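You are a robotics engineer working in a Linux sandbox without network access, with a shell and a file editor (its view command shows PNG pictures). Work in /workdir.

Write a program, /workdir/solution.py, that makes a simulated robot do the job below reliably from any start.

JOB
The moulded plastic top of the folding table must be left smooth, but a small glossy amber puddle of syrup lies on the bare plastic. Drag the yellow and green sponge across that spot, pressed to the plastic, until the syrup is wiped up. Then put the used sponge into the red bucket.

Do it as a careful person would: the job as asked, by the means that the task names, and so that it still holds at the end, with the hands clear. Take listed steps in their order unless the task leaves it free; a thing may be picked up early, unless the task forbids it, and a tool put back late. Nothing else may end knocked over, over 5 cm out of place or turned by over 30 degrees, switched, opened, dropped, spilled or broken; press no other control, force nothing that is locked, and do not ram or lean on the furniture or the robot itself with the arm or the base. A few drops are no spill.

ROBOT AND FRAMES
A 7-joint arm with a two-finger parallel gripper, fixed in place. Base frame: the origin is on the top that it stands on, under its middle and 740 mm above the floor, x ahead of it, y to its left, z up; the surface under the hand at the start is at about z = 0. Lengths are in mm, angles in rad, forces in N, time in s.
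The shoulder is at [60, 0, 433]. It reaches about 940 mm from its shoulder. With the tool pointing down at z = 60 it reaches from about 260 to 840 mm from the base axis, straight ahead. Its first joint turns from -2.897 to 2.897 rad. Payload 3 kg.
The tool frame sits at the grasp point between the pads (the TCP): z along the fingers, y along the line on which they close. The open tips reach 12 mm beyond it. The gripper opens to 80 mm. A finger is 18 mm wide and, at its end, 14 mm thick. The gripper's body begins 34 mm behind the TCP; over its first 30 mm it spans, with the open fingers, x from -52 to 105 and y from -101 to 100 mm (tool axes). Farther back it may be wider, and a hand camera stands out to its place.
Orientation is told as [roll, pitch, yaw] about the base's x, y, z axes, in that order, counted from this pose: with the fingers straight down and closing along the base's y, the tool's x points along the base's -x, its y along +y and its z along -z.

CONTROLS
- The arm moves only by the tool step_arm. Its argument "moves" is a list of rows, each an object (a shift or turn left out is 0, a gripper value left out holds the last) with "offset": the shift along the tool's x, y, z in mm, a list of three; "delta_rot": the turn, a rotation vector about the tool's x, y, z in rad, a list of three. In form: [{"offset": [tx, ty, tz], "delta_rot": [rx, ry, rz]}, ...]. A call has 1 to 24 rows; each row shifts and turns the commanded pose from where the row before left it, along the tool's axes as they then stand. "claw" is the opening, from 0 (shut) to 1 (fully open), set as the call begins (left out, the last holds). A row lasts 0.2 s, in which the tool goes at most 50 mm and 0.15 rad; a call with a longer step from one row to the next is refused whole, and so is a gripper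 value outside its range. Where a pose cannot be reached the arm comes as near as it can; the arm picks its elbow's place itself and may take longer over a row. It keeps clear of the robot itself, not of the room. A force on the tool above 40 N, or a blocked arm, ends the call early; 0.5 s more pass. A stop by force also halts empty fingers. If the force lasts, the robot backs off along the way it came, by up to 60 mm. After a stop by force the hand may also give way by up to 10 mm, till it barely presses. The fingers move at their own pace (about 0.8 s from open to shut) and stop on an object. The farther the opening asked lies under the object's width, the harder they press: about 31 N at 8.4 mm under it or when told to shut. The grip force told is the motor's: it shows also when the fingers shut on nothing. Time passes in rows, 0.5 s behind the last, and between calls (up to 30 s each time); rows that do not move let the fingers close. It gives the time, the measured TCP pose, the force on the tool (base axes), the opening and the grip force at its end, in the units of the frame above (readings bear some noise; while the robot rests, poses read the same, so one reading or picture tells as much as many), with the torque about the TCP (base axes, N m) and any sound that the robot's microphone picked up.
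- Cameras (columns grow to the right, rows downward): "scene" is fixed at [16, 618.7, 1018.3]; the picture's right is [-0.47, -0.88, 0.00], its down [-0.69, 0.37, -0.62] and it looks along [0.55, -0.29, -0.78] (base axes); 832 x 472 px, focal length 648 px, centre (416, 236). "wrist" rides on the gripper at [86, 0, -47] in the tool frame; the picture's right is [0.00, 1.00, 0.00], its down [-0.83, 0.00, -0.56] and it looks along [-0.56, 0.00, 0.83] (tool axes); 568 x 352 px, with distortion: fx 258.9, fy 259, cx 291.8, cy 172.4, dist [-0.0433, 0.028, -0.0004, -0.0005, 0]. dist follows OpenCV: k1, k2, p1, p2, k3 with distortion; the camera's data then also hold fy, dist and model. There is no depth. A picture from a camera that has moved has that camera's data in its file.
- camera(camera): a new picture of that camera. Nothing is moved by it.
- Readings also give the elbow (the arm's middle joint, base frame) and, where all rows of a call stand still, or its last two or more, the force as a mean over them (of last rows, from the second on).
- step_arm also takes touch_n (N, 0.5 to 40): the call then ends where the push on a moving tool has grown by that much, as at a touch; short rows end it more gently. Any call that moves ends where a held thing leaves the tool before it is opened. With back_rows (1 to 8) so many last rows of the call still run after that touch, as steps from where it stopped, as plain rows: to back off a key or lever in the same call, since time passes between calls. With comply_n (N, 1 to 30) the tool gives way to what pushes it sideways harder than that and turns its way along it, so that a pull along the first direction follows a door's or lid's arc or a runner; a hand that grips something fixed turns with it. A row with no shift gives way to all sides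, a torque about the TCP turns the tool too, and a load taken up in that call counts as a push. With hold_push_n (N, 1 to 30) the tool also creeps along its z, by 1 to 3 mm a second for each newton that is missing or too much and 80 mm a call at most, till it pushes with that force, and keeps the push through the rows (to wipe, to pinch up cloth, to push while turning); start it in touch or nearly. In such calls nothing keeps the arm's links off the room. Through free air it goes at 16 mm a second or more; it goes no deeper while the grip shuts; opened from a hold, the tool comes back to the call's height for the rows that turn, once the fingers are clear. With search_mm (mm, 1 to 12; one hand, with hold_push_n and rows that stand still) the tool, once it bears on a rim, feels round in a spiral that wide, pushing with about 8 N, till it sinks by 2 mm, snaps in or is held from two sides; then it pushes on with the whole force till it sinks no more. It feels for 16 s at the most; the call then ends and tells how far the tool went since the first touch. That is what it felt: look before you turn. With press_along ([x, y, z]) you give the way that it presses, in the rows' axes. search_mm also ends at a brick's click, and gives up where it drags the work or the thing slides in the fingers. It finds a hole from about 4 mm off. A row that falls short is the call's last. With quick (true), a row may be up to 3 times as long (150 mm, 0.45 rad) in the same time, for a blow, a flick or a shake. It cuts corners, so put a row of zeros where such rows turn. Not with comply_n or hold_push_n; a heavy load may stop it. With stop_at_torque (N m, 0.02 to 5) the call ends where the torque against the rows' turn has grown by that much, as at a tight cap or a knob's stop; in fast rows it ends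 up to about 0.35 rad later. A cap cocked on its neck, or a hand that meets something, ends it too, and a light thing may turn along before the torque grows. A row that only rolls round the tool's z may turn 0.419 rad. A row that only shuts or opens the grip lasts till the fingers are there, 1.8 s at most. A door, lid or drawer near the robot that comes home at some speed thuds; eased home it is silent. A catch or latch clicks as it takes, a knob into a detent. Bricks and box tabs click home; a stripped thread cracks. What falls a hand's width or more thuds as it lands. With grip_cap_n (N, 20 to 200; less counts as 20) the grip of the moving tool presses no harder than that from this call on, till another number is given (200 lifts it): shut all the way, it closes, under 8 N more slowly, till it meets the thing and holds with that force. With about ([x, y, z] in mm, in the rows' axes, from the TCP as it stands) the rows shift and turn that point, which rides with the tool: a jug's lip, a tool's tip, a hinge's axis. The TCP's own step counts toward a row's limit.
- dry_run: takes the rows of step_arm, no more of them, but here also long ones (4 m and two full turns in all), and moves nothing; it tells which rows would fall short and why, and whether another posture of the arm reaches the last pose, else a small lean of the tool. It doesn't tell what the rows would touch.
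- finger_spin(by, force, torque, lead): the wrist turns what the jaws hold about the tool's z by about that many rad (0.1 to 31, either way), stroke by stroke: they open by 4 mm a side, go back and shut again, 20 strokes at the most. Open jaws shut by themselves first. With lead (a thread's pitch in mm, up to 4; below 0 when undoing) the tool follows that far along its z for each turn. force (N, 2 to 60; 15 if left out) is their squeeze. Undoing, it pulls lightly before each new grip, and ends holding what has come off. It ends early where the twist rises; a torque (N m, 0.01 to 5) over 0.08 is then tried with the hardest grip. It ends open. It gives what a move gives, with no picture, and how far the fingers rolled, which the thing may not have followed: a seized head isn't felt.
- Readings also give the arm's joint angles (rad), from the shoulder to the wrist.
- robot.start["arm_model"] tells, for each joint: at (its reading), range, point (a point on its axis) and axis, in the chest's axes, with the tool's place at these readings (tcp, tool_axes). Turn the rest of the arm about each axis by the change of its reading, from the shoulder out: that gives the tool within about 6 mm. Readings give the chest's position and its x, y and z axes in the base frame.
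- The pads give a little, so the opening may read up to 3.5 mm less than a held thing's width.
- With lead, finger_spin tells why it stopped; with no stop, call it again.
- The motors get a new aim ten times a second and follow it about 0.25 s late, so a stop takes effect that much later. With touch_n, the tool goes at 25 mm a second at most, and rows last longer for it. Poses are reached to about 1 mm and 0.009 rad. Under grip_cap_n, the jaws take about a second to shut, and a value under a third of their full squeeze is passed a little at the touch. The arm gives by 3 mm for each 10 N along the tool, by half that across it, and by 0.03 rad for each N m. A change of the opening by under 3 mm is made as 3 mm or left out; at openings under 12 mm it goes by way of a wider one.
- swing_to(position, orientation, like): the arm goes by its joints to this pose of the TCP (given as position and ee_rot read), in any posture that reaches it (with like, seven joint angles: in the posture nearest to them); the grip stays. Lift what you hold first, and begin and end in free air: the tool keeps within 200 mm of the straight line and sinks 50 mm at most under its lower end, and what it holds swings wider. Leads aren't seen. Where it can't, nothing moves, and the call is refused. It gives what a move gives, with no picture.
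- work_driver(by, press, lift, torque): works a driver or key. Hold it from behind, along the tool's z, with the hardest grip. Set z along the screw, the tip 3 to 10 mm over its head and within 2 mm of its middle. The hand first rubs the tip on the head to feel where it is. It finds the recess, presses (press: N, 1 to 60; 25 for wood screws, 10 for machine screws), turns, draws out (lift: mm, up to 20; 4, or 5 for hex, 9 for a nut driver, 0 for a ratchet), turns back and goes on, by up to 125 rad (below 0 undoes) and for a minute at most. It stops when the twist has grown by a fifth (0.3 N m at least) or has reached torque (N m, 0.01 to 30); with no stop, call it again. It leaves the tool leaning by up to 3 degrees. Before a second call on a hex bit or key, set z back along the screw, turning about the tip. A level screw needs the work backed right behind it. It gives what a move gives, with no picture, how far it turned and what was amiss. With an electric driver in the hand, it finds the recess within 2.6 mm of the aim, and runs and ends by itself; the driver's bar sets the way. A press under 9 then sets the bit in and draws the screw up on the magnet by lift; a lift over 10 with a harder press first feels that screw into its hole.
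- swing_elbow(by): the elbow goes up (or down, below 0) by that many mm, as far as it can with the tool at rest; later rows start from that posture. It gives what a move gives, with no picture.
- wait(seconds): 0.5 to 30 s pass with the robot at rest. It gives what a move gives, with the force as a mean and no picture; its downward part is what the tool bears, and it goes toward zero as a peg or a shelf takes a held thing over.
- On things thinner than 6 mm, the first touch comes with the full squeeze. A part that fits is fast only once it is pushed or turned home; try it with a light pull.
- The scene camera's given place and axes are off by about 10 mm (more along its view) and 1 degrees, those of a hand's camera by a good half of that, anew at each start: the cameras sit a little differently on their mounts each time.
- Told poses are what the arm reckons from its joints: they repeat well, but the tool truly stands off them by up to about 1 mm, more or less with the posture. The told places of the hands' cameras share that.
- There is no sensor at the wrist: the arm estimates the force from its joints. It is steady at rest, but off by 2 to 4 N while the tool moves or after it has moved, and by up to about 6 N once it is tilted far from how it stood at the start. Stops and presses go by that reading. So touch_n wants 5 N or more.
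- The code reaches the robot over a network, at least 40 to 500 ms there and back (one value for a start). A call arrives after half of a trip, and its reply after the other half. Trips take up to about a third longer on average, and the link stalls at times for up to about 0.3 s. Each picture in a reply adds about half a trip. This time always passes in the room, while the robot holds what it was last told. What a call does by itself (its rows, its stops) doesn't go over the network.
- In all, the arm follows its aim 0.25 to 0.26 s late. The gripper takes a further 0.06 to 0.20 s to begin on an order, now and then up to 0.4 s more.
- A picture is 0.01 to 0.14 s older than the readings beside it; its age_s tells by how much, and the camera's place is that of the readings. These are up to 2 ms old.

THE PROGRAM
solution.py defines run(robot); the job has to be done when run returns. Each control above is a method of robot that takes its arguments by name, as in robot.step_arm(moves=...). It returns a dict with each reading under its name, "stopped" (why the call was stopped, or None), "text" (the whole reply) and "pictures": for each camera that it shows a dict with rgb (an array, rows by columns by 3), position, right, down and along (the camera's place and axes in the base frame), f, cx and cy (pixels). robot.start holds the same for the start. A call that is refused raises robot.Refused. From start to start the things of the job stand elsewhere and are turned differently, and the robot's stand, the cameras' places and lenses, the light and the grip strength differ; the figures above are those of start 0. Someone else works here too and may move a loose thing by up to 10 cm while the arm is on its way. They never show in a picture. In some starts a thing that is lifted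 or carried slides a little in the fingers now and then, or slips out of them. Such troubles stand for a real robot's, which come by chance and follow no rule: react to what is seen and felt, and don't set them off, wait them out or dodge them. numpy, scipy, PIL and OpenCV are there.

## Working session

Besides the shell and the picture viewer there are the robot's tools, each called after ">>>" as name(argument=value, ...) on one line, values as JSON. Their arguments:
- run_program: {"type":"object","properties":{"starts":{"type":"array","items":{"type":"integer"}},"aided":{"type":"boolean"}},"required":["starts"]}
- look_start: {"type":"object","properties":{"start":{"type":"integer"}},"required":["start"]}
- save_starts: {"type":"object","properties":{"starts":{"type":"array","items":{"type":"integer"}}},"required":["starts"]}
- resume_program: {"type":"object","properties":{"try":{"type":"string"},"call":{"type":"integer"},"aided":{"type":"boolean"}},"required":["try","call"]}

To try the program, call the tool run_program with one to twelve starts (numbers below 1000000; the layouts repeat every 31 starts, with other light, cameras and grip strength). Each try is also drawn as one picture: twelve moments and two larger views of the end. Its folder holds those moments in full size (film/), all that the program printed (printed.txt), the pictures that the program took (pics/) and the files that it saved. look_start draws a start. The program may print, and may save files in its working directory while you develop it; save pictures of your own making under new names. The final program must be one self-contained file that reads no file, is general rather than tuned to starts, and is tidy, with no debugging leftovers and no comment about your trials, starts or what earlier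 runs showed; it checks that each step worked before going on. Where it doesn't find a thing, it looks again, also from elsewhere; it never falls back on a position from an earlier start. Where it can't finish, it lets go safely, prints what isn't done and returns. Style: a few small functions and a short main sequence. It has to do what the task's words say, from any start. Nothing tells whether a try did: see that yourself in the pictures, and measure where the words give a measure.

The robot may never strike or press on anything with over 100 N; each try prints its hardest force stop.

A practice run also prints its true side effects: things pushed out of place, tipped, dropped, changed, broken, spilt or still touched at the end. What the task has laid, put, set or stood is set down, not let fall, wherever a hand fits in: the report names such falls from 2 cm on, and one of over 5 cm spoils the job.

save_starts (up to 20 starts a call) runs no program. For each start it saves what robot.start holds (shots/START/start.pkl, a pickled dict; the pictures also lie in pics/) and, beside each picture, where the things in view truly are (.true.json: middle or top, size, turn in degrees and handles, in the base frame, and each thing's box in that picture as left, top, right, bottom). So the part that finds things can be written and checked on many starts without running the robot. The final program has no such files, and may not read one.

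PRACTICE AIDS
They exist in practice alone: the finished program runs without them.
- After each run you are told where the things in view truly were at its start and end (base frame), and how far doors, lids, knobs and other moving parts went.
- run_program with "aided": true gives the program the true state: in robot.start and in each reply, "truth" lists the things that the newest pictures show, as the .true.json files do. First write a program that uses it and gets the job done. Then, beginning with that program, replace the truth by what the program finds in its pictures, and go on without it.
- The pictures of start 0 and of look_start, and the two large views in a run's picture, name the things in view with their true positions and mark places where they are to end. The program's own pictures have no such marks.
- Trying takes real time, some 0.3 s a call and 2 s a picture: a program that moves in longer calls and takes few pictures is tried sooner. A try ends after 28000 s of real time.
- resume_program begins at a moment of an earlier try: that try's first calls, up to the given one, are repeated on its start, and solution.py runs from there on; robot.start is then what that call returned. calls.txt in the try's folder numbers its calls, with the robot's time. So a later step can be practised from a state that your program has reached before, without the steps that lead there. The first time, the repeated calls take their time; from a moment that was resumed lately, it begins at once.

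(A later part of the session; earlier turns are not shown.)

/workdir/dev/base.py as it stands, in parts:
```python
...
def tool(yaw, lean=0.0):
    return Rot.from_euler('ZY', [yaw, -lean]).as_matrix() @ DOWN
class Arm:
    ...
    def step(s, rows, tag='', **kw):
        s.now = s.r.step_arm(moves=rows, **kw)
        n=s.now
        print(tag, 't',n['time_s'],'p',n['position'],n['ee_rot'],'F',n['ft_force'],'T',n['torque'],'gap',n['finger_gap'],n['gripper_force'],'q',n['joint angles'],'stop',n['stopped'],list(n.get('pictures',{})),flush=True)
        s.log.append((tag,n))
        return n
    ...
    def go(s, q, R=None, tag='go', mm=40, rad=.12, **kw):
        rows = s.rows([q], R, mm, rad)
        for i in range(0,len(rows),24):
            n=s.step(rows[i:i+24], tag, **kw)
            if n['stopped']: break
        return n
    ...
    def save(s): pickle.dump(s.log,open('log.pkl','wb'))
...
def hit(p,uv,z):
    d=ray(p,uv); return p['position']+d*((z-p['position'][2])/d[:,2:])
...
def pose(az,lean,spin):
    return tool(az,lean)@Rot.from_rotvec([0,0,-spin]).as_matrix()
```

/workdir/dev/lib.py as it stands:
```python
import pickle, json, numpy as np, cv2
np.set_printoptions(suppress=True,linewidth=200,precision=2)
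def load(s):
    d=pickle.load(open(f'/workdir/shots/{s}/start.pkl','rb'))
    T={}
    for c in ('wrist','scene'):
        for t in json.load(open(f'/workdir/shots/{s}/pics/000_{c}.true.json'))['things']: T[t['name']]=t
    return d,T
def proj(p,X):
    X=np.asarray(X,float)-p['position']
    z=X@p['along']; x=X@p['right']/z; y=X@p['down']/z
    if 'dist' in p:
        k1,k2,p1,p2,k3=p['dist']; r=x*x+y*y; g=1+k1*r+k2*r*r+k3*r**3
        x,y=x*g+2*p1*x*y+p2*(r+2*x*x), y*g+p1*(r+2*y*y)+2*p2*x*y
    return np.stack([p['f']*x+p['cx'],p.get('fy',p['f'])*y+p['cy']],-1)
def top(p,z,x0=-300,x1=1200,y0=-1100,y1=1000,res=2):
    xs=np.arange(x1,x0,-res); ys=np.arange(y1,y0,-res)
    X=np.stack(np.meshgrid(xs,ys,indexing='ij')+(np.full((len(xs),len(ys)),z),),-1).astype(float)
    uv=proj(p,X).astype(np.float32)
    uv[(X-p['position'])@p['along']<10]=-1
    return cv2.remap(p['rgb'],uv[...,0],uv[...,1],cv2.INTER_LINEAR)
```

View /workdir/runs/005_start0/film.png

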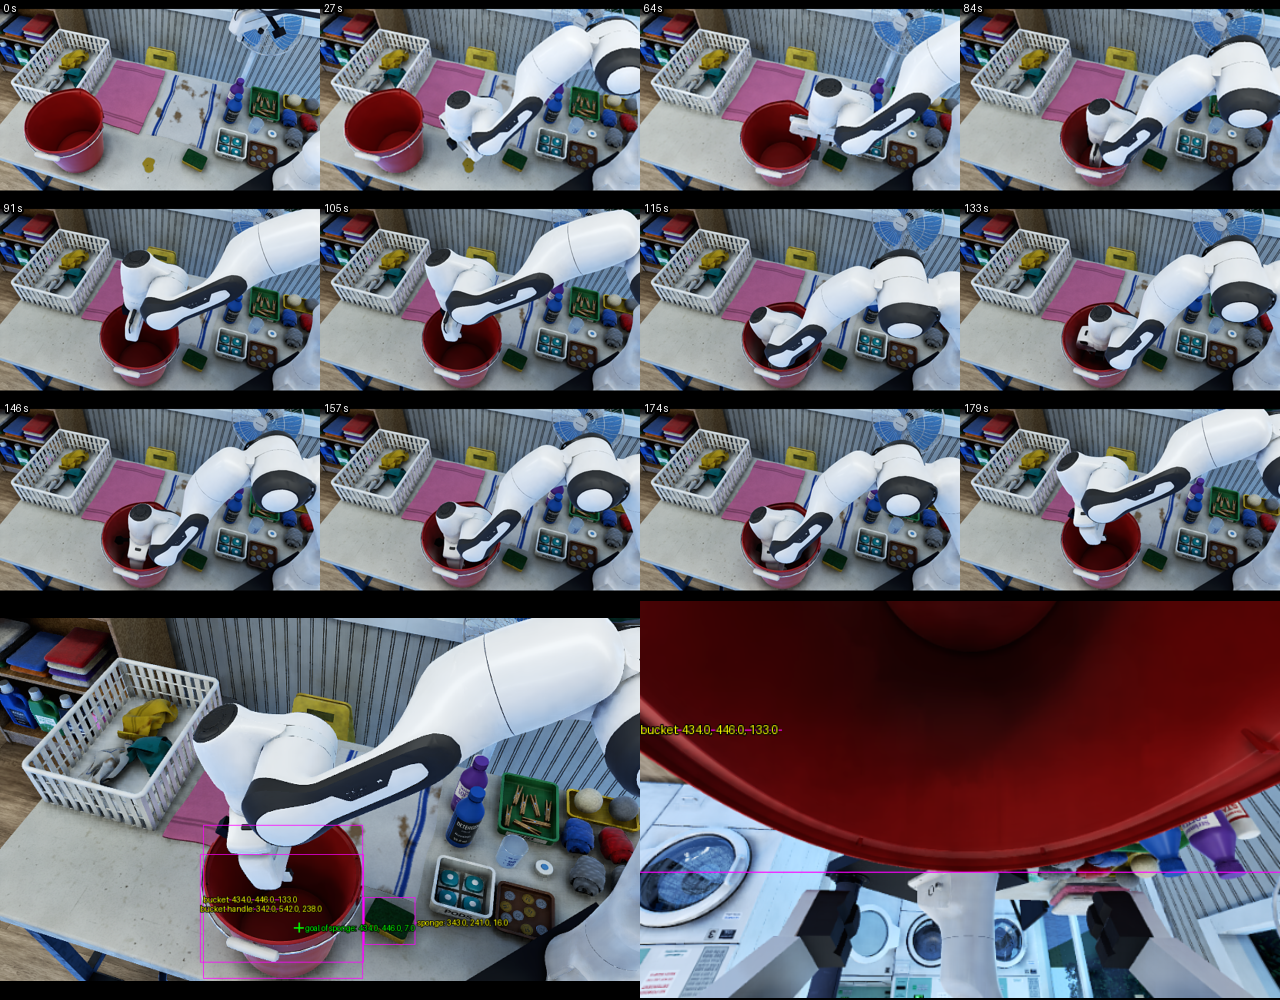

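```bash
cd /workdir; cat dev/base.py > solution.py; cat >> solution.py <<'E'
def bk(a):
    r=a.r.camera(camera='scene')
    return np.array([t for t in r['truth'] if t['name']=='bucket'][0]['centre'][:2])
def run(robot):
    a=Arm(robot)
    for phase in range(2):
      for lean,z,off in ((-.35,60,50),(-.5,60,50),(-.5,45,50),(-.62,55,55)):
        b=bk(a)
        az=np.arctan2(b[1],b[0]-60); u=np.array([np.cos(az),np.sin(az)]); t=np.array([-u[1],u[0]])
        R=pose(az,lean,0)
        p=b+R[:2,2]*off
        print('=== lean',lean,'z',z,'r',np.hypot(b[0]-60,b[1]))
        a.go([*p,330],R,tag='above')
        try:
            a.now=robot.swing_elbow(by=60); print('=== elbow',a.now['joint angles'],a.now['stopped'])
        except robot.Refused as e: print('=== refused',e)
        a.go([*p,110],R,tag='in',mm=25)
        n=a.go([*p,z],R,tag='probe',mm=4,touch_n=6)
        c=bk(a); print('=== reached',n['position'][2],n['stopped'],'moved',(c-b)@u,(c-b)@t,n['joint angles'])
        if not n['stopped']:
          for name,d in (('out',u*25),('in',-u*25),('mid',0*u),('left',t*14),('right',-t*14)):
            if name=='mid':
                a.go([*(p+u*((c-b)@u)),z],R,tag='w',mm=5); p2=p+u*((c-b)@u); continue
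            q=(p2 if name in('left','right') else p)+d
            n=a.go([*q,z],R,tag='w',mm=4,touch_n=8)
            c=bk(a); rel=a.p[:2]-R[:2,2]*off-c
            print('===   ',name,'hand rel bucket: radial %.1f left %.1f'%(rel@u,rel@t),'moved %.0f %.0f'%((c-b)@u,(c-b)@t),n['stopped'])
        a.go([*(c+R[:2,2]*off),a.p[2]],R,tag='ctr',mm=5)
        a.go([*(c+R[:2,2]*off),330],R,tag='out',mm=25)
      if phase==0:
        b=bk(a); R=tool(az-np.pi/2); g=b-u*132
        a.go([*g,330],R); a.go([*g,258],R,mm=10); a.step([{}]*5,claw=0)
        a.go([*(g+u*(670-np.hypot(b[0]-60,b[1]))),259],R,tag='=== push',mm=10); a.step([{}]*5,claw=1); a.go([*a.p[:2],330],R)
E
```

```text
(no output)
```

>>> resume_program(try="004_start0", call=56, aided=true)

```text
start 0: the program ran to its end; ended at 279 s after 143 calls; force stops 0; side effects: bucket was pushed out of place; sponge was laid on the spill, not wiped over it; picture: runs/006_start0/film.png
truly, at the start (base frame, mm): sponge middle [343.0, 241.0, 16.0]; bucket middle [627.0, 666.0, 133.0], turned -131.0 degrees; detergent bottle cap middle [453.0, -42.0, 174.0], turned -135.0 degrees; softener bottle cap middle [523.0, -113.0, 174.0], turned -135.0 degrees; detergent bottle middle [453.0, -42.0, 89.0], turned -135.0 degrees
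truly, at the end (base frame, mm): sponge middle [343.0, 241.0, 16.0]; bucket middle [547.0, 514.0, 133.0], turned -84.0 degrees; bucket handle middle [415.0, 501.0, 238.0], turned to 93.0 degrees (shut 93.0, open -93.0); hand towel middle [842.0, 339.0, 3.0], its own corners [[794.0, 608.0, 3.0], [581.0, 399.0, 3.0], [888.0, 81.0, 3.0], [1101.0, 290.0, 3.0]], 100% lying open
truly, parts that move: bucket handle turns from 93 (shut) to -93 (open) degrees: 93 at the start, 93 to 93 on the way, 93 at the end
.03, 0.941, 0.031, 1.405, -0.021] stop None []
out t 259.7 p [510.9, 482.1, 329.7] [0.003, 0.501, 0.826] F [1.4, -0.3, -1.2] T [-0.17, 0.57, -0.27] gap 79.9 0.0 q [0.826, 0.843, -0.012, 1.012, 0.009, 1.789, -0.01] stop None []
=== lean -0.62 z 55 r 686.9068350220429
above t 260.8 p [510.1, 476.8, 330.6] [-0.005, 0.614, 0.814] F [-0.6, 0.0, -1.1] T [-0.25, 0.48, -0.18] gap 79.9 0.1 q [0.822, 1.0, -0.014, 0.74, 0.007, 2.014, -0.003] stop None []
=== elbow [0.822, 1.004, -0.014, 0.737, 0.007, 2.019, -0.002] None
in t 264.1 p [508.8, 475.8, 110.6] [-0.005, 0.622, 0.813] F [0.7, -0.8, -0.9] T [-0.08, 0.59, -0.18] gap 79.9 0.1 q [0.815, 1.29, 0.0, 0.78, -0.003, 1.693, 0.002] stop None []
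probe t 267.6 p [507.6, 475.0, 55.0] [0.005, 0.621, 0.819] F [1.3, -0.5, -1.6] T [-0.28, 0.59, 0.03] gap 79.9 0.0 q [0.813, 1.543, 0.003, 0.456, -0.002, 1.765, -0.002] stop None []
=== reached 55.0 None moved 21.931649580276144 0.052408853958841206 [0.813, 1.543, 0.003, 0.456, -0.002, 1.765, -0.002]
w t 268.6 p [507.8, 475.1, 55.3] [0.005, 0.621, 0.819] F [1.2, -0.5, -1.3] T [-0.26, 0.58, 0.02] gap 79.9 0.0 q [0.813, 1.541, 0.003, 0.459, -0.002, 1.763, -0.003] stop None []
===    out hand rel bucket: radial -24.0 left -0.2 moved 22 0 None
w t 270.7 p [492.0, 458.4, 55.1] [0.005, 0.623, 0.819] F [1.8, 1.5, 1.3] T [-0.17, 0.84, -0.05] gap 79.9 0.0 q [0.812, 1.274, 0.005, 0.963, -0.002, 1.529, -0.002] stop None []
===    in hand rel bucket: radial -31.4 left 0.8 moved 6 -1 None
w t 272.9 p [508.6, 476.0, 54.4] [-0.002, 0.615, 0.815] F [0.0, -0.3, -1.2] T [-0.17, 0.5, -0.21] gap 79.9 0.0 q [0.815, 1.501, -0.002, 0.536, 0.0, 1.719, 0.0] stop None []
w t 274.0 p [506.2, 477.9, 55.0] [-0.002, 0.616, 0.813] F [0.7, -0.5, -0.2] T [-0.09, 0.46, -0.16] gap 79.9 0.1 q [0.815, 1.525, 0.012, 0.487, -0.01, 1.744, 0.007] stop None []
===    left hand rel bucket: radial -22.3 left 4.9 moved 21 -2 None
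w t 275.2 p [508.6, 475.9, 55.5] [-0.002, 0.614, 0.815] F [0.3, 0.1, -0.2] T [-0.28, 0.64, -0.04] gap 79.9 0.1 q [0.812, 1.573, 0.014, 0.401, -0.014, 1.782, 0.003] stop None []
===    right hand rel bucket: radial -22.1 left 1.8 moved 21 -2 None
ctr t 276.3 p [508.6, 475.8, 55.6] [-0.002, 0.616, 0.815] F [0.2, -0.1, -0.9] T [-0.33, 0.54, -0.07] gap 79.9 0.0 q [0.812, 1.546, 0.016, 0.449, -0.016, 1.763, 0.003] stop None []
out t 278.9 p [520.8, 485.2, 273.1] [-0.002, 0.614, 0.813] F [1.0, -0.4, -1.8] T [-0.27, 0.63, -0.2] gap 79.9 0.0 q [0.803, 1.204, 0.033, 0.518, -0.03, 2.033, 0.003] stop None []
```

```bash
cd /workdir/runs/006_start0; grep -E '^===' printed.txt | cut -c1-190
```

```text
=== lean -0.35 z 60 r 587.1234963787431
=== elbow [1.019, 0.38, -0.18, 1.778, 0.058, 1.34, -0.044] None
=== reached 60.2 None moved -1.0934667134933684 4.336396032015758 [0.979, 0.869, -0.126, 1.754, 0.131, 0.876, -0.084]
===    out hand rel bucket: radial 26.5 left -2.9 moved -1 3 None
===    in hand rel bucket: radial -6.7 left -9.3 moved -13 10 stopped in row 13: the force on the tool changed by as much as was asked; the commanded pose now lies on the row's line, as far 
===    left hand rel bucket: radial 2.4 left -3.4 moved -15 17 None
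===    right hand rel bucket: radial 0.9 left -10.2 moved -14 -5 None
=== lean -0.5 z 60 r 570.0947289705457
=== elbow [1.007, 0.41, -0.169, 1.737, 0.056, 1.501, -0.042] None
=== reached 60.1 None moved 0.8630144693469346 2.0628150730731605 [0.988, 0.894, -0.14, 1.705, 0.131, 1.054, -0.082]
===    out hand rel bucket: radial 0.4 left -1.4 moved 24 2 None
===    in hand rel bucket: radial -20.4 left -4.8 moved 12 5 stopped in row 11: the force on the tool changed by as much as was asked; the commanded pose now lies on the row's line, as far a
===    left hand rel bucket: radial -7.9 left 0.8 moved 20 13 None
===    right hand rel bucket: radial -7.1 left -9.7 moved 19 -4 None
=== lean -0.5 z 45 r 589.6439603693062
=== elbow [0.988, 0.468, -0.159, 1.642, 0.059, 1.536, -0.042] None
=== reached 44.7 None moved 4.517980644339139 3.948145247755824 [0.951, 0.974, -0.11, 1.588, 0.11, 1.086, -0.061]
===    out hand rel bucket: radial -4.1 left -2.5 moved 29 3 None
===    in hand rel bucket: radial -16.9 left -6.1 moved 28 7 stopped in row 5: the arm was blocked (forearm on something outside); the commanded pose is now the measured one
===    left hand rel bucket: radial -5.1 left 0.2 moved 34 14 None
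===    right hand rel bucket: radial -5.4 left -7.2 moved 33 -7 None
=== lean -0.62 z 55 r 627.6591431660978
=== elbow [0.949, 0.674, -0.141, 1.319, 0.068, 1.778, -0.044] None
=== reached 55.4 None moved 22.75757496010859 1.4466450618719267 [0.925, 1.121, -0.108, 1.269, 0.099, 1.379, -0.049]
===    out hand rel bucket: radial -23.4 left 0.3 moved 48 -0 None
===    in hand rel bucket: radial -27.9 left -1.6 moved 46 2 stopped in row 4: the force on the tool changed by as much as was asked; the commanded pose now lies on the row's line, as far al
===    left hand rel bucket: radial -23.3 left 4.0 moved 70 10 None
===    right hand rel bucket: radial -23.0 left -3.0 moved 68 -12 None
=== push t 182.4 p [426.3, 394.3, 259.2] [0.005, -0.002, -0.721] F [1.2, 0.9, -0.4] T [0.32, 0.08, 0.02] gap 9.2 31.3 q [1.066, 0.234, -0.241, 2.265, 0.089, 0.644, 1.48] stop None []
=== lean -0.35 z 60 r 668.5207551003932
=== elbow [0.899, 0.646, -0.082, 1.347, 0.049, 1.497, -0.028] None
=== reached 59.8 None moved 0.0 0.0 [0.894, 1.08, -0.07, 1.312, 0.073, 1.101, -0.04]
===    out hand rel bucket: radial 25.2 left -0.9 moved 0 0 None
===    in hand rel bucket: radial -15.7 left -8.3 moved -9 10 None
===    left hand rel bucket: radial 2.8 left 2.5 moved -11 12 None
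===    right hand rel bucket: radial -0.1 left -9.2 moved -9 -5 None
=== lean -0.5 z 60 r 659.7575312188562
=== elbow [0.888, 0.717, -0.08, 1.227, 0.037, 1.698, -0.028] None
=== reached 60.0 None moved 0.0 0.0 [0.874, 1.152, -0.065, 1.173, 0.065, 1.323, -0.03]
===    out hand rel bucket: radial 0.3 left 7.3 moved 24 -7 None
===    in hand rel bucket: radial -31.9 left -2.5 moved 7 5 stopped in row 13: the force on the tool changed by as much as was asked; the commanded pose now lies on the row's line, as far al
===    left hand rel bucket: radial -1.9 left 7.2 moved 9 7 None
===    right hand rel bucket: radial -2.9 left -9.1 moved 10 -5 None
=== lean -0.5 z 45 r 669.4624709421731
=== elbow [0.852, 0.766, -0.04, 1.141, 0.023, 1.737, -0.009] None
=== reached 44.2 None moved 4.239221947730571 -0.1702858710504883 [0.85, 1.227, -0.038, 1.072, 0.037, 1.344, -0.019]
===    out hand rel bucket: radial -4.3 left 2.2 moved 30 -3 None
===    in hand rel bucket: radial -20.4 left -4.1 moved 7 4 stopped in row 12: the force on the tool changed by as much as was asked; the commanded pose now lies on the row's line, as far al
===    left hand rel bucket: radial -6.0 left 4.0 moved 14 10 None
===    right hand rel bucket: radial -5.8 left -7.6 moved 13 -5 None
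=== lean -0.62 z 55 r 686.9068350220429
=== elbow [0.822, 1.004, -0.014, 0.737, 0.007, 2.019, -0.002] None
=== reached 55.0 None moved 21.931649580276144 0.052408853958841206 [0.813, 1.543, 0.003, 0.456, -0.002, 1.765, -0.002]
===    out hand rel bucket: radial -24.0 left -0.2 moved 22 0 None
===    in hand rel bucket: radial -31.4 left 0.8 moved 6 -1 None
===    left hand rel bucket: radial -22.3 left 4.9 moved 21 -2 None
===    right hand rel bucket: radial -22.1 left 1.8 moved 21 -2 None
```

```bash
cd /workdir/dev; python3 - <<'E'
from lib import *
from base import hit
from PIL import Image
tiles=[]
for s in range(40):
    d,T=load(s); p=d['pictures']['scene']
    hsv=cv2.cvtColor(cv2.GaussianBlur(p['rgb'],(0,0),.8).astype(np.float32)/255,cv2.COLOR_RGB2HSV)
    tj={t['name']:t for t in json.load(open(f'../shots/{s}/pics/000_scene.true.json'))['things']}
    bx=tj['sponge']['box']; sub=hsv[max(bx[1],0):bx[3],bx[0]:bx[2]].reshape(-1,3)
    g=sub[(sub[:,0]>90)&(sub[:,0]<180)&(sub[:,1]>.4)]; y=sub[(sub[:,0]>35)&(sub[:,0]<75)&(sub[:,1]>.4)]
    m=((hsv[...,0]>38)&(hsv[...,0]<65)&(hsv[...,1]>.45)).astype(np.uint8)
    n,lab,st,cen=cv2.connectedComponentsWithStats(m)
    b=np.array(T['bucket']['centre']); sp=np.array(T['sponge']['centre'])
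    best=None
    for i in range(1,n):
        if st[i,4]<100: continue
        X=hit(p,cen[i],0)[0]
        if 200<np.hypot(*(X-b)[:2])<480 and np.hypot(*(X-sp)[:2])>90 and np.hypot(X[0],X[1])<800 and (best is None or np.hypot(*(X-sp)[:2])<best[0]): best=(np.hypot(*(X-sp)[:2]),i,X)
    _,i,X=best
    ring=cv2.dilate((lab==i).astype(np.uint8),np.ones((21,21)))>cv2.dilate((lab==i).astype(np.uint8),np.ones((9,9)))
    c=np.array(T['sponge']['corners']); e=c[1]-c[0]; e2=c[2]-c[1]
    if np.hypot(*e2[:2])>np.hypot(*e[:2]): e=e2
    dplate=np.hypot(max(sp[0]-147,0),max(sp[1]-217,-130-sp[1],0))
    print(s,'G',np.median(g,0),'Y',np.median(y,0),'P',np.median(hsv[lab==i],0),'T',np.median(p['rgb'][ring],0),'pud r %d, -b %d, -sp %d'%(np.hypot(X[0]-60,X[1]),np.hypot(*(X-b)[:2]),best[0]),'sp r %d yaw %d plate %d'%(np.hypot(sp[0]-60,sp[1]),np.degrees(np.arctan2(e[1],e[0]))%180,dplate),'b r %d'%np.hypot(b[0]-60,b[1]))
E
```

```text
0 G [144.62   0.81   0.18] Y [50.25  0.63  0.4 ] P [50.    0.76  0.49] T [157. 164. 171.] pud r 584, -b 289, -sp 227 sp r 371 yaw 32 plate 197 b r 874
1 G [137.84   0.7    0.22] Y [49.51  0.6   0.55] P [47.18  0.8   0.55] T [178. 181. 181.] pud r 503, -b 395, -sp 266 sp r 256 yaw 55 plate 124 b r 892
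2 G [143.64   0.79   0.18] Y [58.06  0.56  0.27] P [47.22  0.77  0.54] T [170. 174. 178.] pud r 551, -b 310, -sp 183 sp r 389 yaw 128 plate 210 b r 859
3 G [146.94   0.62   0.3 ] Y [51.95  0.62  0.47] P [51.36  0.75  0.64] T [199. 208. 216.] pud r 468, -b 464, -sp 231 sp r 284 yaw 129 plate 51 b r 928
4 G [147.43   0.7    0.21] Y [55.04  0.64  0.32] P [48.29  0.73  0.5 ] T [162. 170. 181.] pud r 601, -b 233, -sp 300 sp r 359 yaw 107 plate 233 b r 834
5 G [144.62   0.74   0.21] Y [53.9   0.6   0.32] P [49.04  0.77  0.54] T [174. 182. 188.] pud r 580, -b 327, -sp 237 sp r 344 yaw 99 plate 169 b r 907
6 G [150.     0.76   0.23] Y [56.76  0.55  0.3 ] P [50.82  0.7   0.57] T [181. 192. 205.] pud r 481, -b 348, -sp 255 sp r 250 yaw 58 plate 137 b r 828
7 G [143.33   0.61   0.26] Y [50.    0.61  0.47] P [46.24  0.71  0.55] T [178.  179.5 184. ] pud r 551, -b 336, -sp 263 sp r 329 yaw 23 plate 232 b r 876
8 G [150.     0.76   0.19] Y [51.56  0.58  0.35] P [48.06  0.74  0.51] T [167. 174. 190.] pud r 528, -b 401, -sp 301 sp r 226 yaw 178 plate 70 b r 914
9 G [145.     0.67   0.21] Y [52.94  0.61  0.31] P [46.47  0.79  0.51] T [164. 167. 174.] pud r 600, -b 314, -sp 217 sp r 430 yaw 80 plate 196 b r 914
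10 G [144.     0.62   0.3 ] Y [48.75  0.67  0.51] P [49.66  0.78  0.59] T [185. 192. 198.] pud r 661, -b 253, -sp 307 sp r 375 yaw 177 plate 146 b r 913
11 G [145.5    0.66   0.23] Y [55.88  0.58  0.43] P [49.89  0.72  0.48] T [160. 172. 180.] pud r 428, -b 358, -sp 162 sp r 311 yaw 87 plate 213 b r 784
12 G [142.86   0.71   0.23] Y [56.13  0.6   0.38] P [47.34  0.76  0.56] T [179. 181. 184.] pud r 651, -b 231, -sp 249 sp r 433 yaw 69 plate 337 b r 881
13 G [144.29   0.68   0.25] Y [53.54  0.62  0.36] P [49.41  0.75  0.62] T [193. 199. 204.] pud r 430, -b 447, -sp 195 sp r 235 yaw 161 plate 68 b r 877
14 G [144.     0.61   0.25] Y [47.2   0.71  0.44] P [47.59  0.68  0.54] T [173. 178. 181.] pud r 570, -b 347, -sp 285 sp r 286 yaw 49 plate 197 b r 916
15 G [150.     0.62   0.3 ] Y [51.96  0.66  0.49] P [51.96  0.56  0.62] T [193. 204. 212.] pud r 605, -b 302, -sp 270 sp r 337 yaw 34 plate 170 b r 907
16 G [145.12   0.65   0.25] Y [56.81  0.63  0.35] P [48.79  0.76  0.55] T [174. 180. 187.] pud r 577, -b 299, -sp 168 sp r 447 yaw 34 plate 216 b r 876
17 G [150.     0.78   0.21] Y [58.89  0.58  0.37] P [52.8   0.77  0.5 ] T [162. 178. 189.] pud r 609, -b 302, -sp 187 sp r 431 yaw 81 plate 344 b r 912
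18 G [147.39   0.7    0.24] Y [53.26  0.61  0.45] P [50.67  0.79  0.55] T [176. 189. 202.] pud r 610, -b 305, -sp 129 sp r 492 yaw 177 plate 263 b r 914
19 G [145.88   0.7    0.27] Y [50.64  0.63  0.55] P [50.19  0.77  0.62] T [204. 216. 223.] pud r 585, -b 337, -sp 258 sp r 333 yaw 167 plate 246 b r 919
20 G [144.     0.68   0.29] Y [59.23  0.43  0.71] P [48.91  0.76  0.61] T [190. 194. 205.] pud r 612, -b 298, -sp 262 sp r 399 yaw 30 plate 169 b r 907
21 G [146.34   0.8    0.2 ] Y [60.    0.58  0.28] P [51.43  0.75  0.51] T [166. 178. 185.] pud r 540, -b 334, -sp 193 sp r 363 yaw 118 plate 273 b r 874Traceback (most recent call last):
  File "<stdin>", line 19, in <module>
TypeError: cannot unpack non-iterable NoneType object
```

```bash
cd /workdir/dev; python3 - <<'E'
from lib import *
from PIL import Image, ImageDraw
W=Image.new('RGB',(555*3,315*4))
for i,s in enumerate([18,20,21,22,23,24,25,27,29,30,31,32]):
    d,T=load(s)
    im=Image.fromarray(d['pictures']['scene']['rgb']).resize((555,315),Image.LANCZOS); ImageDraw.Draw(im).text((5,5),str(s),fill=(255,255,0))
    W.paste(im,((i%3)*555,(i//3)*315))
W.save('/tmp/m.png')
E
```

```text
(no output)
```

View /tmp/m.png

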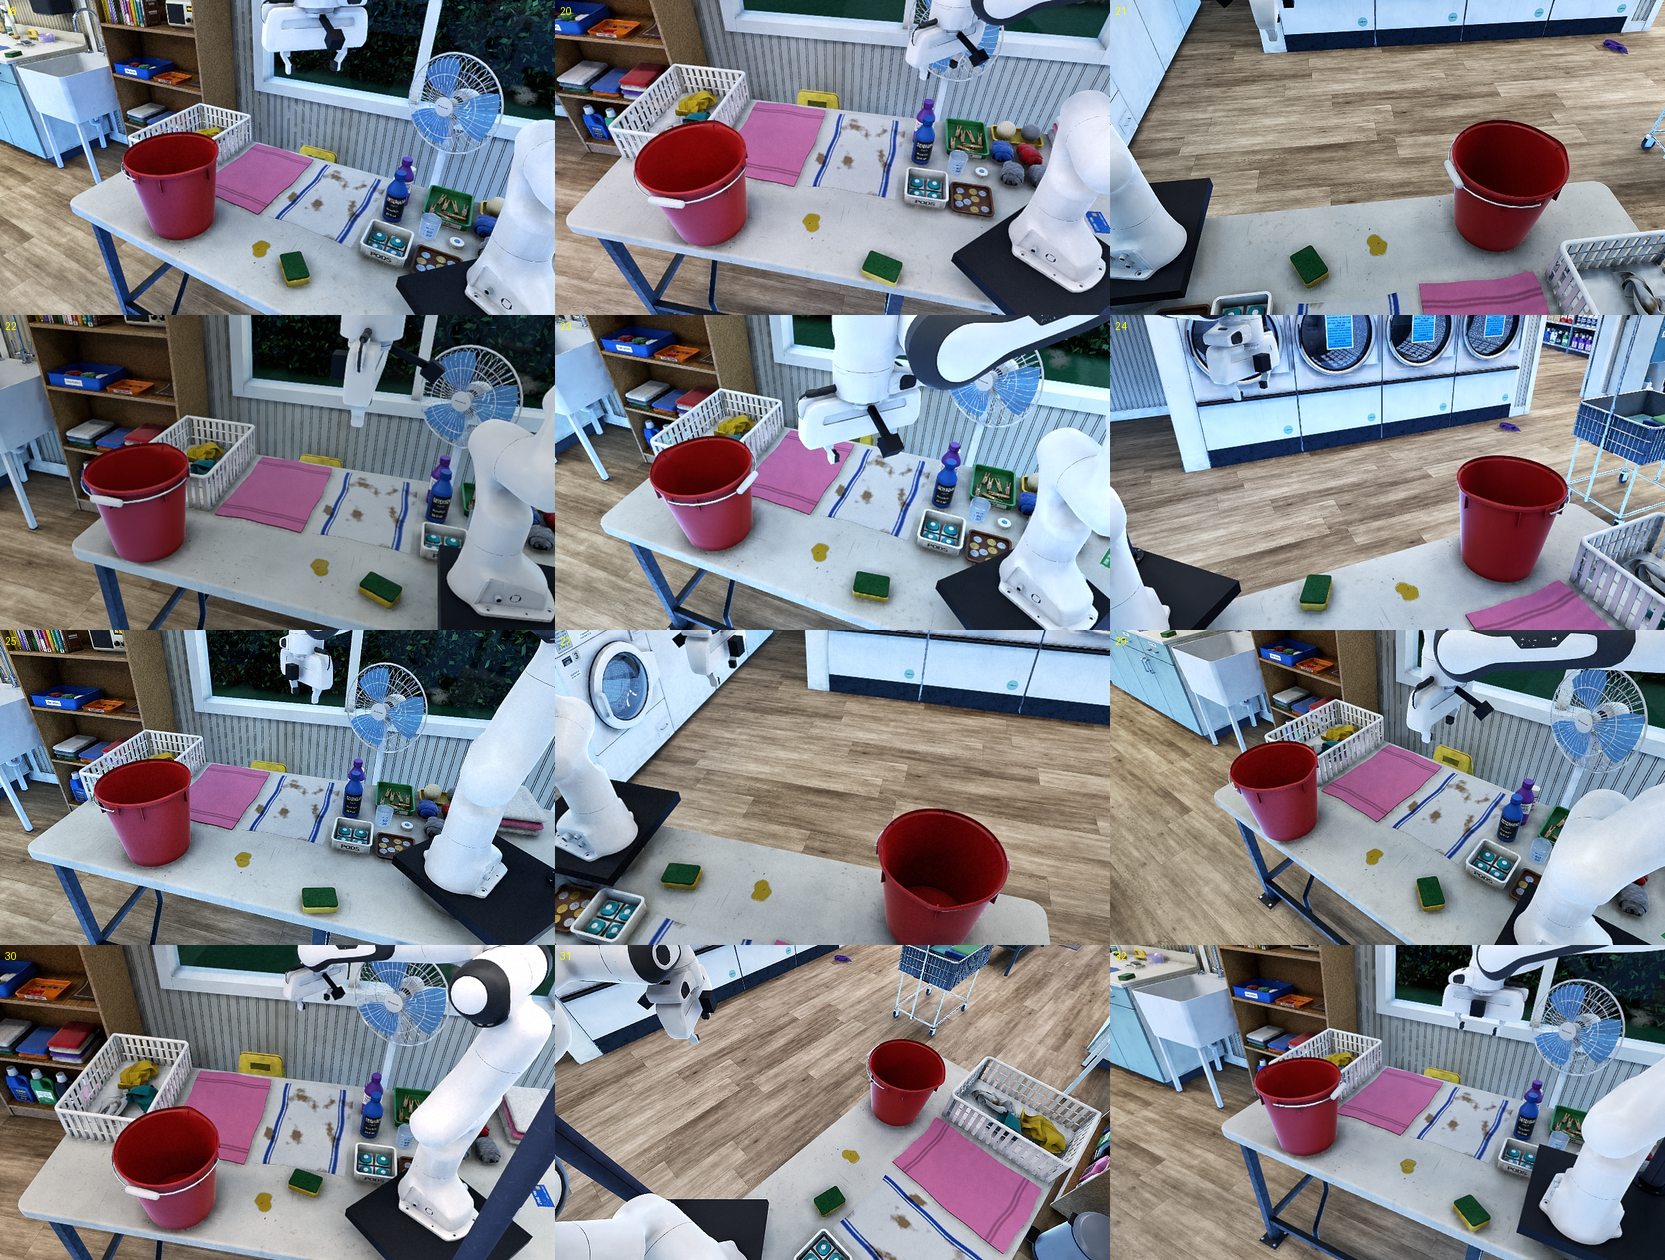

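```bash
cd /workdir/dev; cat > p1_vision.py <<'E'
"""Wipe the syrup off the table with the sponge, then set the sponge down in the bucket.

The hand cannot reach the floor of a bucket that stands far off, so the bucket is slid
nearer by its rim for that step and slid back afterwards.

Lengths are in mm, angles in rad. A pose is [x, y, z, roll, pitch, yaw] of the TCP; at
yaw 0 the hand camera is on the base's -x side, and a positive pitch raises it.
"""
from collections import namedtuple
from itertools import combinations, product

import cv2
import numpy as np
from scipy.optimize import least_squares
from scipy.spatial.transform import Rotation

AXIS = np.array([60.0, 0.0])                            # the arm's first joint
STAND = np.array([[-200, -130, 66], [148, 218, 101]])   # the plate under the arm
LENGTH, WIDTH, HEIGHT = 90, 60, 32                      # the sponge
RIM_R, RIM_Z, FOOT_R = 135, 265, 103                    # the bucket
CLEAR_Z = 310                                           # the TCP passes over everything
REACH_IN_R = 655                                        # the hand reaches the bucket's floor

Sponge = namedtuple("Sponge", "xy yaw top green_up")
Syrup = namedtuple("Syrup", "xy outline")
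Bucket = namedtuple("Bucket", "xy")


class Failure(Exception):
    """A step did not work."""


class Slipped(Failure):
    """The sponge has left the fingers."""


# ---------------------------------------------------------------- geometry

def heading(vector):
    return np.arctan2(vector[1], vector[0])


def unit(angle):
    return np.array([np.cos(angle), np.sin(angle)])


def distance(a, b):
    return np.linalg.norm(np.subtract(a, b), axis=-1)


def lens(pic):
    matrix = np.array([[pic["f"], 0, pic["cx"]], [0, pic.get("fy", pic["f"]), pic["cy"]], [0, 0, 1]])
    axes = np.array([pic["right"], pic["down"], pic["along"]])
    return matrix, np.array(pic.get("dist", np.zeros(5)), float), axes


def to_plane(pic, pixels, z):
    """Where the rays through these pixels meet the level plane at height z."""
    matrix, dist, axes = lens(pic)
    flat = cv2.undistortPoints(np.array(pixels, float).reshape(-1, 1, 2), matrix, dist)[:, 0]
    rays = flat @ axes[:2] + axes[2]
    return pic["position"][:2] + rays[:, :2] * (z - pic["position"][2]) / np.minimum(rays[:, 2:], -1e-3)


def to_pixels(pic, xy, z):
    matrix, dist, axes = lens(pic)
    points = (np.c_[xy, np.full(len(xy), z)] - pic["position"]) @ axes.T
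    return cv2.projectPoints(points, np.zeros(3), np.zeros(3), matrix, dist)[0][:, 0]


def remounted(pic, error):
    """The picture with its camera shifted by error[:3] and turned by error[3:], in its own axes."""
    axes = lens(pic)[2]
    right, down, along = Rotation.from_rotvec(error[3:]).as_matrix().T @ axes
    return dict(pic, position=pic["position"] + error[:3] @ axes, right=right, down=down, along=along)


# ---------------------------------------------------------------- seeing

def colours(pic):
    """Hue (degrees), saturation and value of a picture."""
    rgb = cv2.GaussianBlur(pic["rgb"].astype(np.float32) / 255, (0, 0), 0.8)
    return cv2.split(cv2.cvtColor(rgb, cv2.COLOR_RGB2HSV))


def blobs(mask, least=60):
    """Each patch of a mask: its outline in pixels, its inside and a ring around it."""
    for outline in cv2.findContours(mask.astype(np.uint8), cv2.RETR_EXTERNAL, cv2.CHAIN_APPROX_NONE)[0]:
        if cv2.contourArea(outline) >= least:
            inside = cv2.drawContours(np.zeros(mask.shape, np.uint8), [outline], 0, 1, -1)
            ring = cv2.dilate(inside, np.ones((17, 17))) > cv2.dilate(inside, np.ones((7, 7)))
            yield outline[:, 0], inside > 0, ring


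def on_border(pic, pixels):
    return ((pixels < 2) | (pixels > np.array(pic["rgb"].shape[1::-1]) - 3)).any(axis=1)


def find_syrup(pic):
    """The largest small, rounded amber patch that has bare plastic all around it."""
    hue, sat, val = colours(pic)
    found = []
    for pixels, _, ring in blobs((hue > 38) & (hue < 65) & (sat > 0.4)):
        outline = to_plane(pic, pixels, 0).astype(np.float32)
        shape = cv2.moments(outline)
        area, bare = shape["m00"], np.mean((sat[ring] < 0.25) & (val[ring] > 0.35))
        if 700 < area < 4200 and area > 0.8 * cv2.contourArea(cv2.convexHull(outline)) and bare > 0.9:
            xy = np.array([shape["m10"], shape["m01"]]) / area
            if distance(xy, AXIS) < 780 and not on_border(pic, pixels).any():
                found.append((area, Syrup(xy, outline)))
    return max(found, key=lambda f: f[0])[1] if found else None


def find_sponge(pic):
    """The patch that best fits a face of the sponge; its green face is tried first."""
    hue, sat, val = colours(pic)
    green = (hue > 100) & (hue < 175) & (sat > 0.35)
    whole = (hue > 42) & (hue < 175) & (sat > 0.35)
    for mask, faces in ((green, [(LENGTH, WIDTH, HEIGHT)]),
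                        (whole, [(LENGTH, WIDTH, HEIGHT), (LENGTH, HEIGHT, WIDTH), (WIDTH, HEIGHT, LENGTH)])):
        found = []
        for (pixels, inside, ring), (length, width, top) in product(list(blobs(mask, 150)), faces):
            outline = to_plane(pic, pixels, top - 3).astype(np.float32)
            xy, sides, degrees = cv2.minAreaRect(outline)
            misfit = max(abs(max(sides) / length - 1), abs(min(sides) / width - 1),
                         1 - cv2.contourArea(outline) / (sides[0] * sides[1] + 1))
            dark = np.median(val[inside]) < 0.5 * np.percentile(val[ring], 75)
            if (misfit < 0.25 and (dark or mask is whole) and mask[inside].mean() > 0.93
                    and distance(xy, AXIS) < 800 and not on_border(pic, pixels).any()):
                yaw = np.radians(degrees) + (sides[0] < sides[1]) * np.pi / 2
                found.append((misfit, Sponge(np.array(xy), yaw, top, mask is green)))
        if found:
            return min(found, key=lambda f: f[0])[1]
    return None


def find_bucket(pic):
    """The circle of the rim, fitted to the outline of the largest red patch."""
    hue, sat, _ = colours(pic)
    patches = list(blobs(((hue > 338) | (hue < 12)) & (sat > 0.45), 3000))
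    if not patches:
        return None
    pixels, inside, _ = max(patches, key=lambda patch: patch[1].sum())
    edge = to_plane(pic, pixels[~on_border(pic, pixels)], RIM_Z - 2)
    start = to_plane(pic, np.argwhere(inside).mean(axis=0)[::-1], 0.7 * RIM_Z)[0]
    trials = start + np.mgrid[-120:121:6, -120:121:6].reshape(2, -1).T
    xy = trials[np.argmax((abs(distance(trials[:, None], edge[::3]) - RIM_R) < 5).sum(axis=1))]
    xy = least_squares(lambda c: distance(edge, c) - RIM_R, xy, loss="arctan", f_scale=3).x
    on_rim = edge[abs(distance(edge, xy) - RIM_R) < 5] - xy
    sectors = np.unique(np.floor(np.degrees(heading(on_rim.T)) / 10))
    return Bucket(xy) if len(sectors) >= 14 and distance(xy, AXIS) < 1150 else None


def mount_error(pics):
    """The hand camera's offset that makes marks on the table agree between pictures."""
    sift = cv2.SIFT_create(contrastThreshold=0.01)
    marks = [sift.detectAndCompute(cv2.cvtColor(pic["rgb"], cv2.COLOR_RGB2GRAY), None) for pic in pics]
    pairs = []
    for i, j in combinations([k for k in range(len(pics)) if len(marks[k][0]) > 2], 2):
        both = np.array([(marks[i][0][best.queryIdx].pt, marks[j][0][best.trainIdx].pt)
                         for best, second in cv2.BFMatcher().knnMatch(marks[i][1], marks[j][1], k=2)
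                         if best.distance < 0.8 * second.distance])
        if len(both):
            both = both[distance(to_plane(pics[i], both[:, 0], 0), to_plane(pics[j], both[:, 1], 0)) < 40]
        if len(both):
            pairs.append((i, j, both))

    def misses(error):
        seen = [remounted(pic, error) for pic in pics]
        off = [(to_pixels(seen[j], to_plane(seen[i], both[:, 0], 0), 0) - both[:, 1]).ravel()
               for i, j, both in pairs]
        return np.concatenate(off + [error / ([10] * 3 + [0.02] * 3)])

    error = np.zeros(6)
    for scale in (5, 1):
        fit = least_squares(misses, error, loss="cauchy", f_scale=scale, x_scale=[1] * 3 + [0.002] * 3)
        error = fit.x
    return error if np.sum(abs(fit.fun) < 1) > 150 else None
E
cat > t_vision.py <<'E'
import sys,time
from lib import load
from p1_vision import *
np.set_printoptions(suppress=True,linewidth=200,precision=0)
for s in map(int,sys.argv[1:]):
    d,T=load(s); out=[]
    for cam in ('scene','wrist'):
        p=d['pictures'][cam]; t=time.time()
        sy,sp,b=find_syrup(p),find_sponge(p),find_bucket(p)
        out.append('%s sy %s sp %s b %s'%(cam,sy and (sy.xy,int(cv2.contourArea(sy.outline))),sp and (sp.xy-T['sponge']['centre'][:2],sp.top,sp.green_up),b and b.xy-T['bucket']['centre'][:2]))
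    print(s,' | '.join(out).replace('array','').replace('dtype=float32',''))
E
python3 t_vision.py $(seq 0 39)
```

```text
0 scene sy (([435., 449.]), 2344) sp (([10., 28.]), 32, True) b [-0. 16.] | wrist sy None sp None b None
1 scene sy (([  -7., -499.]), 2446) sp (([-5.,  1.]), 32, True) b [3. 3.] | wrist sy None sp None b None
2 scene sy (([403., 432.]), 2456) sp (([-22.,   3.]), 32, True) b [-17.  19.] | wrist sy (([429., 424.]), 2260) sp (([ 6., -1.]), 32, True) b [-7. -3.]
3 scene sy (([397., 325.]), 2202) sp (([ 53., -29.]), 32, True) b [ 34. -37.] | wrist sy None sp None b None
4 scene sy (([659.,  53.]), 2381) sp (([ 6., -8.]), 32, True) b [17. 20.] | wrist sy (([655.,  41.]), 2169) sp None b [15. -9.]
5 scene sy (([464., 417.]), 2272) sp (([-30.,  -4.]), 32, True) b [-28. -23.] | wrist sy (([487., 429.]), 2498) sp None b None
6 scene sy (([403., 338.]), 2140) sp (([-26., -16.]), 32, True) b [-17. -15.] | wrist sy (([433., 334.]), 2356) sp (([  5., -31.]), 32, True) b [ 46. -10.]
7 scene sy (([610., -44.]), 2505) sp (([  6., -38.]), 32, True) b [ 22. -64.] | wrist sy (([586.,   1.]), 2181) sp (([-13.,  -1.]), 32, True) b None
8 scene sy (([ 351., -441.]), 2313) sp (([ -0., -13.]), 32, True) b [ -1. -24.] | wrist sy (([ 351., -425.]), 2217) sp None b [  5. -12.]
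9 scene sy (([419., 481.]), 2396) sp (([ -2., -18.]), 32, True) b [ -8. -14.] | wrist sy (([423., 493.]), 2140) sp (([1., 0.]), 32, True) b [-16.  -9.]
10 scene sy (([506., 489.]), 2482) sp (([ 4., -1.]), 32, True) b [ 26. -14.] | wrist sy (([489., 503.]), 2456) sp None b None
11 scene sy (([488., -18.]), 2385) sp (([-12., -17.]), 32, True) b [-12. -12.] | wrist sy (([496., -13.]), 2294) sp (([ -6., -11.]), 32, True) b [ 11. -15.]
12 scene sy (([711.,  -9.]), 2509) sp (([12., -9.]), 32, True) b [ 13. -10.] | wrist sy (([699.,   6.]), 2008) sp (([-0.,  4.]), 32, True) b None
13 scene sy (([354., 314.]), 2489) sp (([ 2., 26.]), 32, True) b [-5. 66.] | wrist sy None sp None b None
14 scene sy (([629.,  38.]), 2549) sp (([-24., -10.]), 32, True) b [-9.  7.] | wrist sy (([653.,  47.]), 1926) sp None b [12. -7.]
15 scene sy (([491., 426.]), 2318) sp (([ 3., -3.]), 32, True) b [-19.  10.] | wrist sy None sp None b [-9.  5.]
16 scene sy (([430., 444.]), 2504) sp (([ 4., 17.]), 32, True) b [ 5. 47.] | wrist sy (([431., 427.]), 2081) sp (([5., 1.]), 32, True) b None
17 scene sy (([667.,  53.]), 2234) sp (([18.,  2.]), 32, True) b [14.  7.] | wrist sy (([655.,  52.]), 2201) sp (([3., 0.]), 32, True) b [15.  5.]
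18 scene sy (([419., 494.]), 2117) sp (([-3.,  0.]), 32, True) b [-30. -10.] | wrist sy (([427., 498.]), 2137) sp (([-0.,  3.]), 32, True) b [ 0. 10.]
19 scene sy (([643., -49.]), 2332) sp (([-5.,  6.]), 32, True) b [-8.  6.] | wrist sy (([639., -48.]), 2148) sp None b [-1.  3.]
20 scene sy (([501., 424.]), 2237) sp (([ 8., -2.]), 32, True) b [ 4. -0.] | wrist sy (([491., 431.]), 2176) sp None b None
21 scene sy (([600.,  18.]), 2454) sp (([-2., 17.]), 32, True) b [-10. -12.] | wrist sy (([596.,  -6.]), 2091) sp (([-5., -8.]), 32, True) b [-9.  1.]
22 scene sy (([464., -39.]), 2247) sp (([11., 12.]), 32, True) b [28. -2.] | wrist sy (([447., -41.]), 2090) sp None b [-38.   7.]
23 scene sy (([422., 428.]), 2173) sp (([-1.,  2.]), 32, True) b [-8.  7.] | wrist sy (([423., 420.]), 2014) sp (([ 0., -3.]), 32, True) b None
24 scene sy (([495., 430.]), 2163) sp (([1., 8.]), 32, True) b [-1. -7.] | wrist sy (([489., 429.]), 1951) sp (([-3.,  4.]), 32, True) b None
25 scene sy (([ 494., -423.]), 2093) sp (([-2., -6.]), 32, True) b [-1. 28.] | wrist sy (([ 483., -430.]), 2065) sp (([ -9., -12.]), 32, True) b [-36.   3.]
26 scene sy (([429., 423.]), 2389) sp (([ 5., -0.]), 32, True) b [ 5. -1.] | wrist sy (([419., 429.]), 1969) sp (([-3.,  3.]), 32, True) b [-18.   5.]
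27 scene sy (([510., -18.]), 2190) sp (([ 17., -19.]), 32, True) b [ -5. -25.] | wrist sy (([492.,   0.]), 2214) sp None b [-29.   1.]
28 scene sy (([500., 416.]), 2459) sp (([  4., -11.]), 32, True) b [12. -4.] | wrist sy (([501., 432.]), 2297) sp (([3., 4.]), 32, True) b None
29 scene sy (([592., -16.]), 2266) sp (([ -9., -17.]), 32, True) b [-10.  -9.] | wrist sy (([596.,   0.]), 1951) sp None b [-2.  1.]
30 scene sy (([378., 362.]), 2409) sp (([27.,  7.]), 32, True) b [-0. 12.] | wrist sy None sp None b None
31 scene sy (([423., 424.]), 2262) sp (([ 1., -2.]), 32, True) b [-6. -1.] | wrist sy (([414., 416.]), 1799) sp (([-9., -6.]), 32, True) b [-34. -27.]
32 scene sy (([  -4., -500.]), 2103) sp (([-4.,  4.]), 32, True) b [ -7. -12.] | wrist sy (([  -4., -498.]), 2235) sp (([-5., -2.]), 32, True) b None
33 scene sy (([433., 410.]), 2259) sp (([  8., -12.]), 32, True) b [  1. -16.] | wrist sy (([417., 423.]), 2353) sp None b [-10.   2.]
34 scene sy (([379., 350.]), 2533) sp (([25., -7.]), 32, True) b [26.  5.] | wrist sy (([351., 357.]), 2184) sp None b None
35 scene sy (([689.,  45.]), 2338) sp (([34., -3.]), 32, True) b [16. 15.] | wrist sy (([654.,  52.]), 2092) sp (([ 4., -1.]), 32, True) b [2. 6.]
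36 scene sy (([503., 436.]), 2329) sp (([ 6., 13.]), 32, True) b [17. 10.] | wrist sy None sp None b [-17.   5.]
37 scene sy (([392., 360.]), 2267) sp None b [-34.   3.] | wrist sy (([427., 351.]), 2222) sp (([-1., -8.]), 32, True) b [-2. 16.]
38 scene sy (([589.,   9.]), 2460) sp (([-13.,  16.]), 32, True) b [-4.  8.] | wrist sy (([613., -12.]), 2157) sp (([ 2., -9.]), 32, True) b None
39 scene sy (([ 342., -430.]), 2239) sp (([-11.,  -9.]), 32, True) b [-22.  -7.] | wrist sy None sp None b None
```

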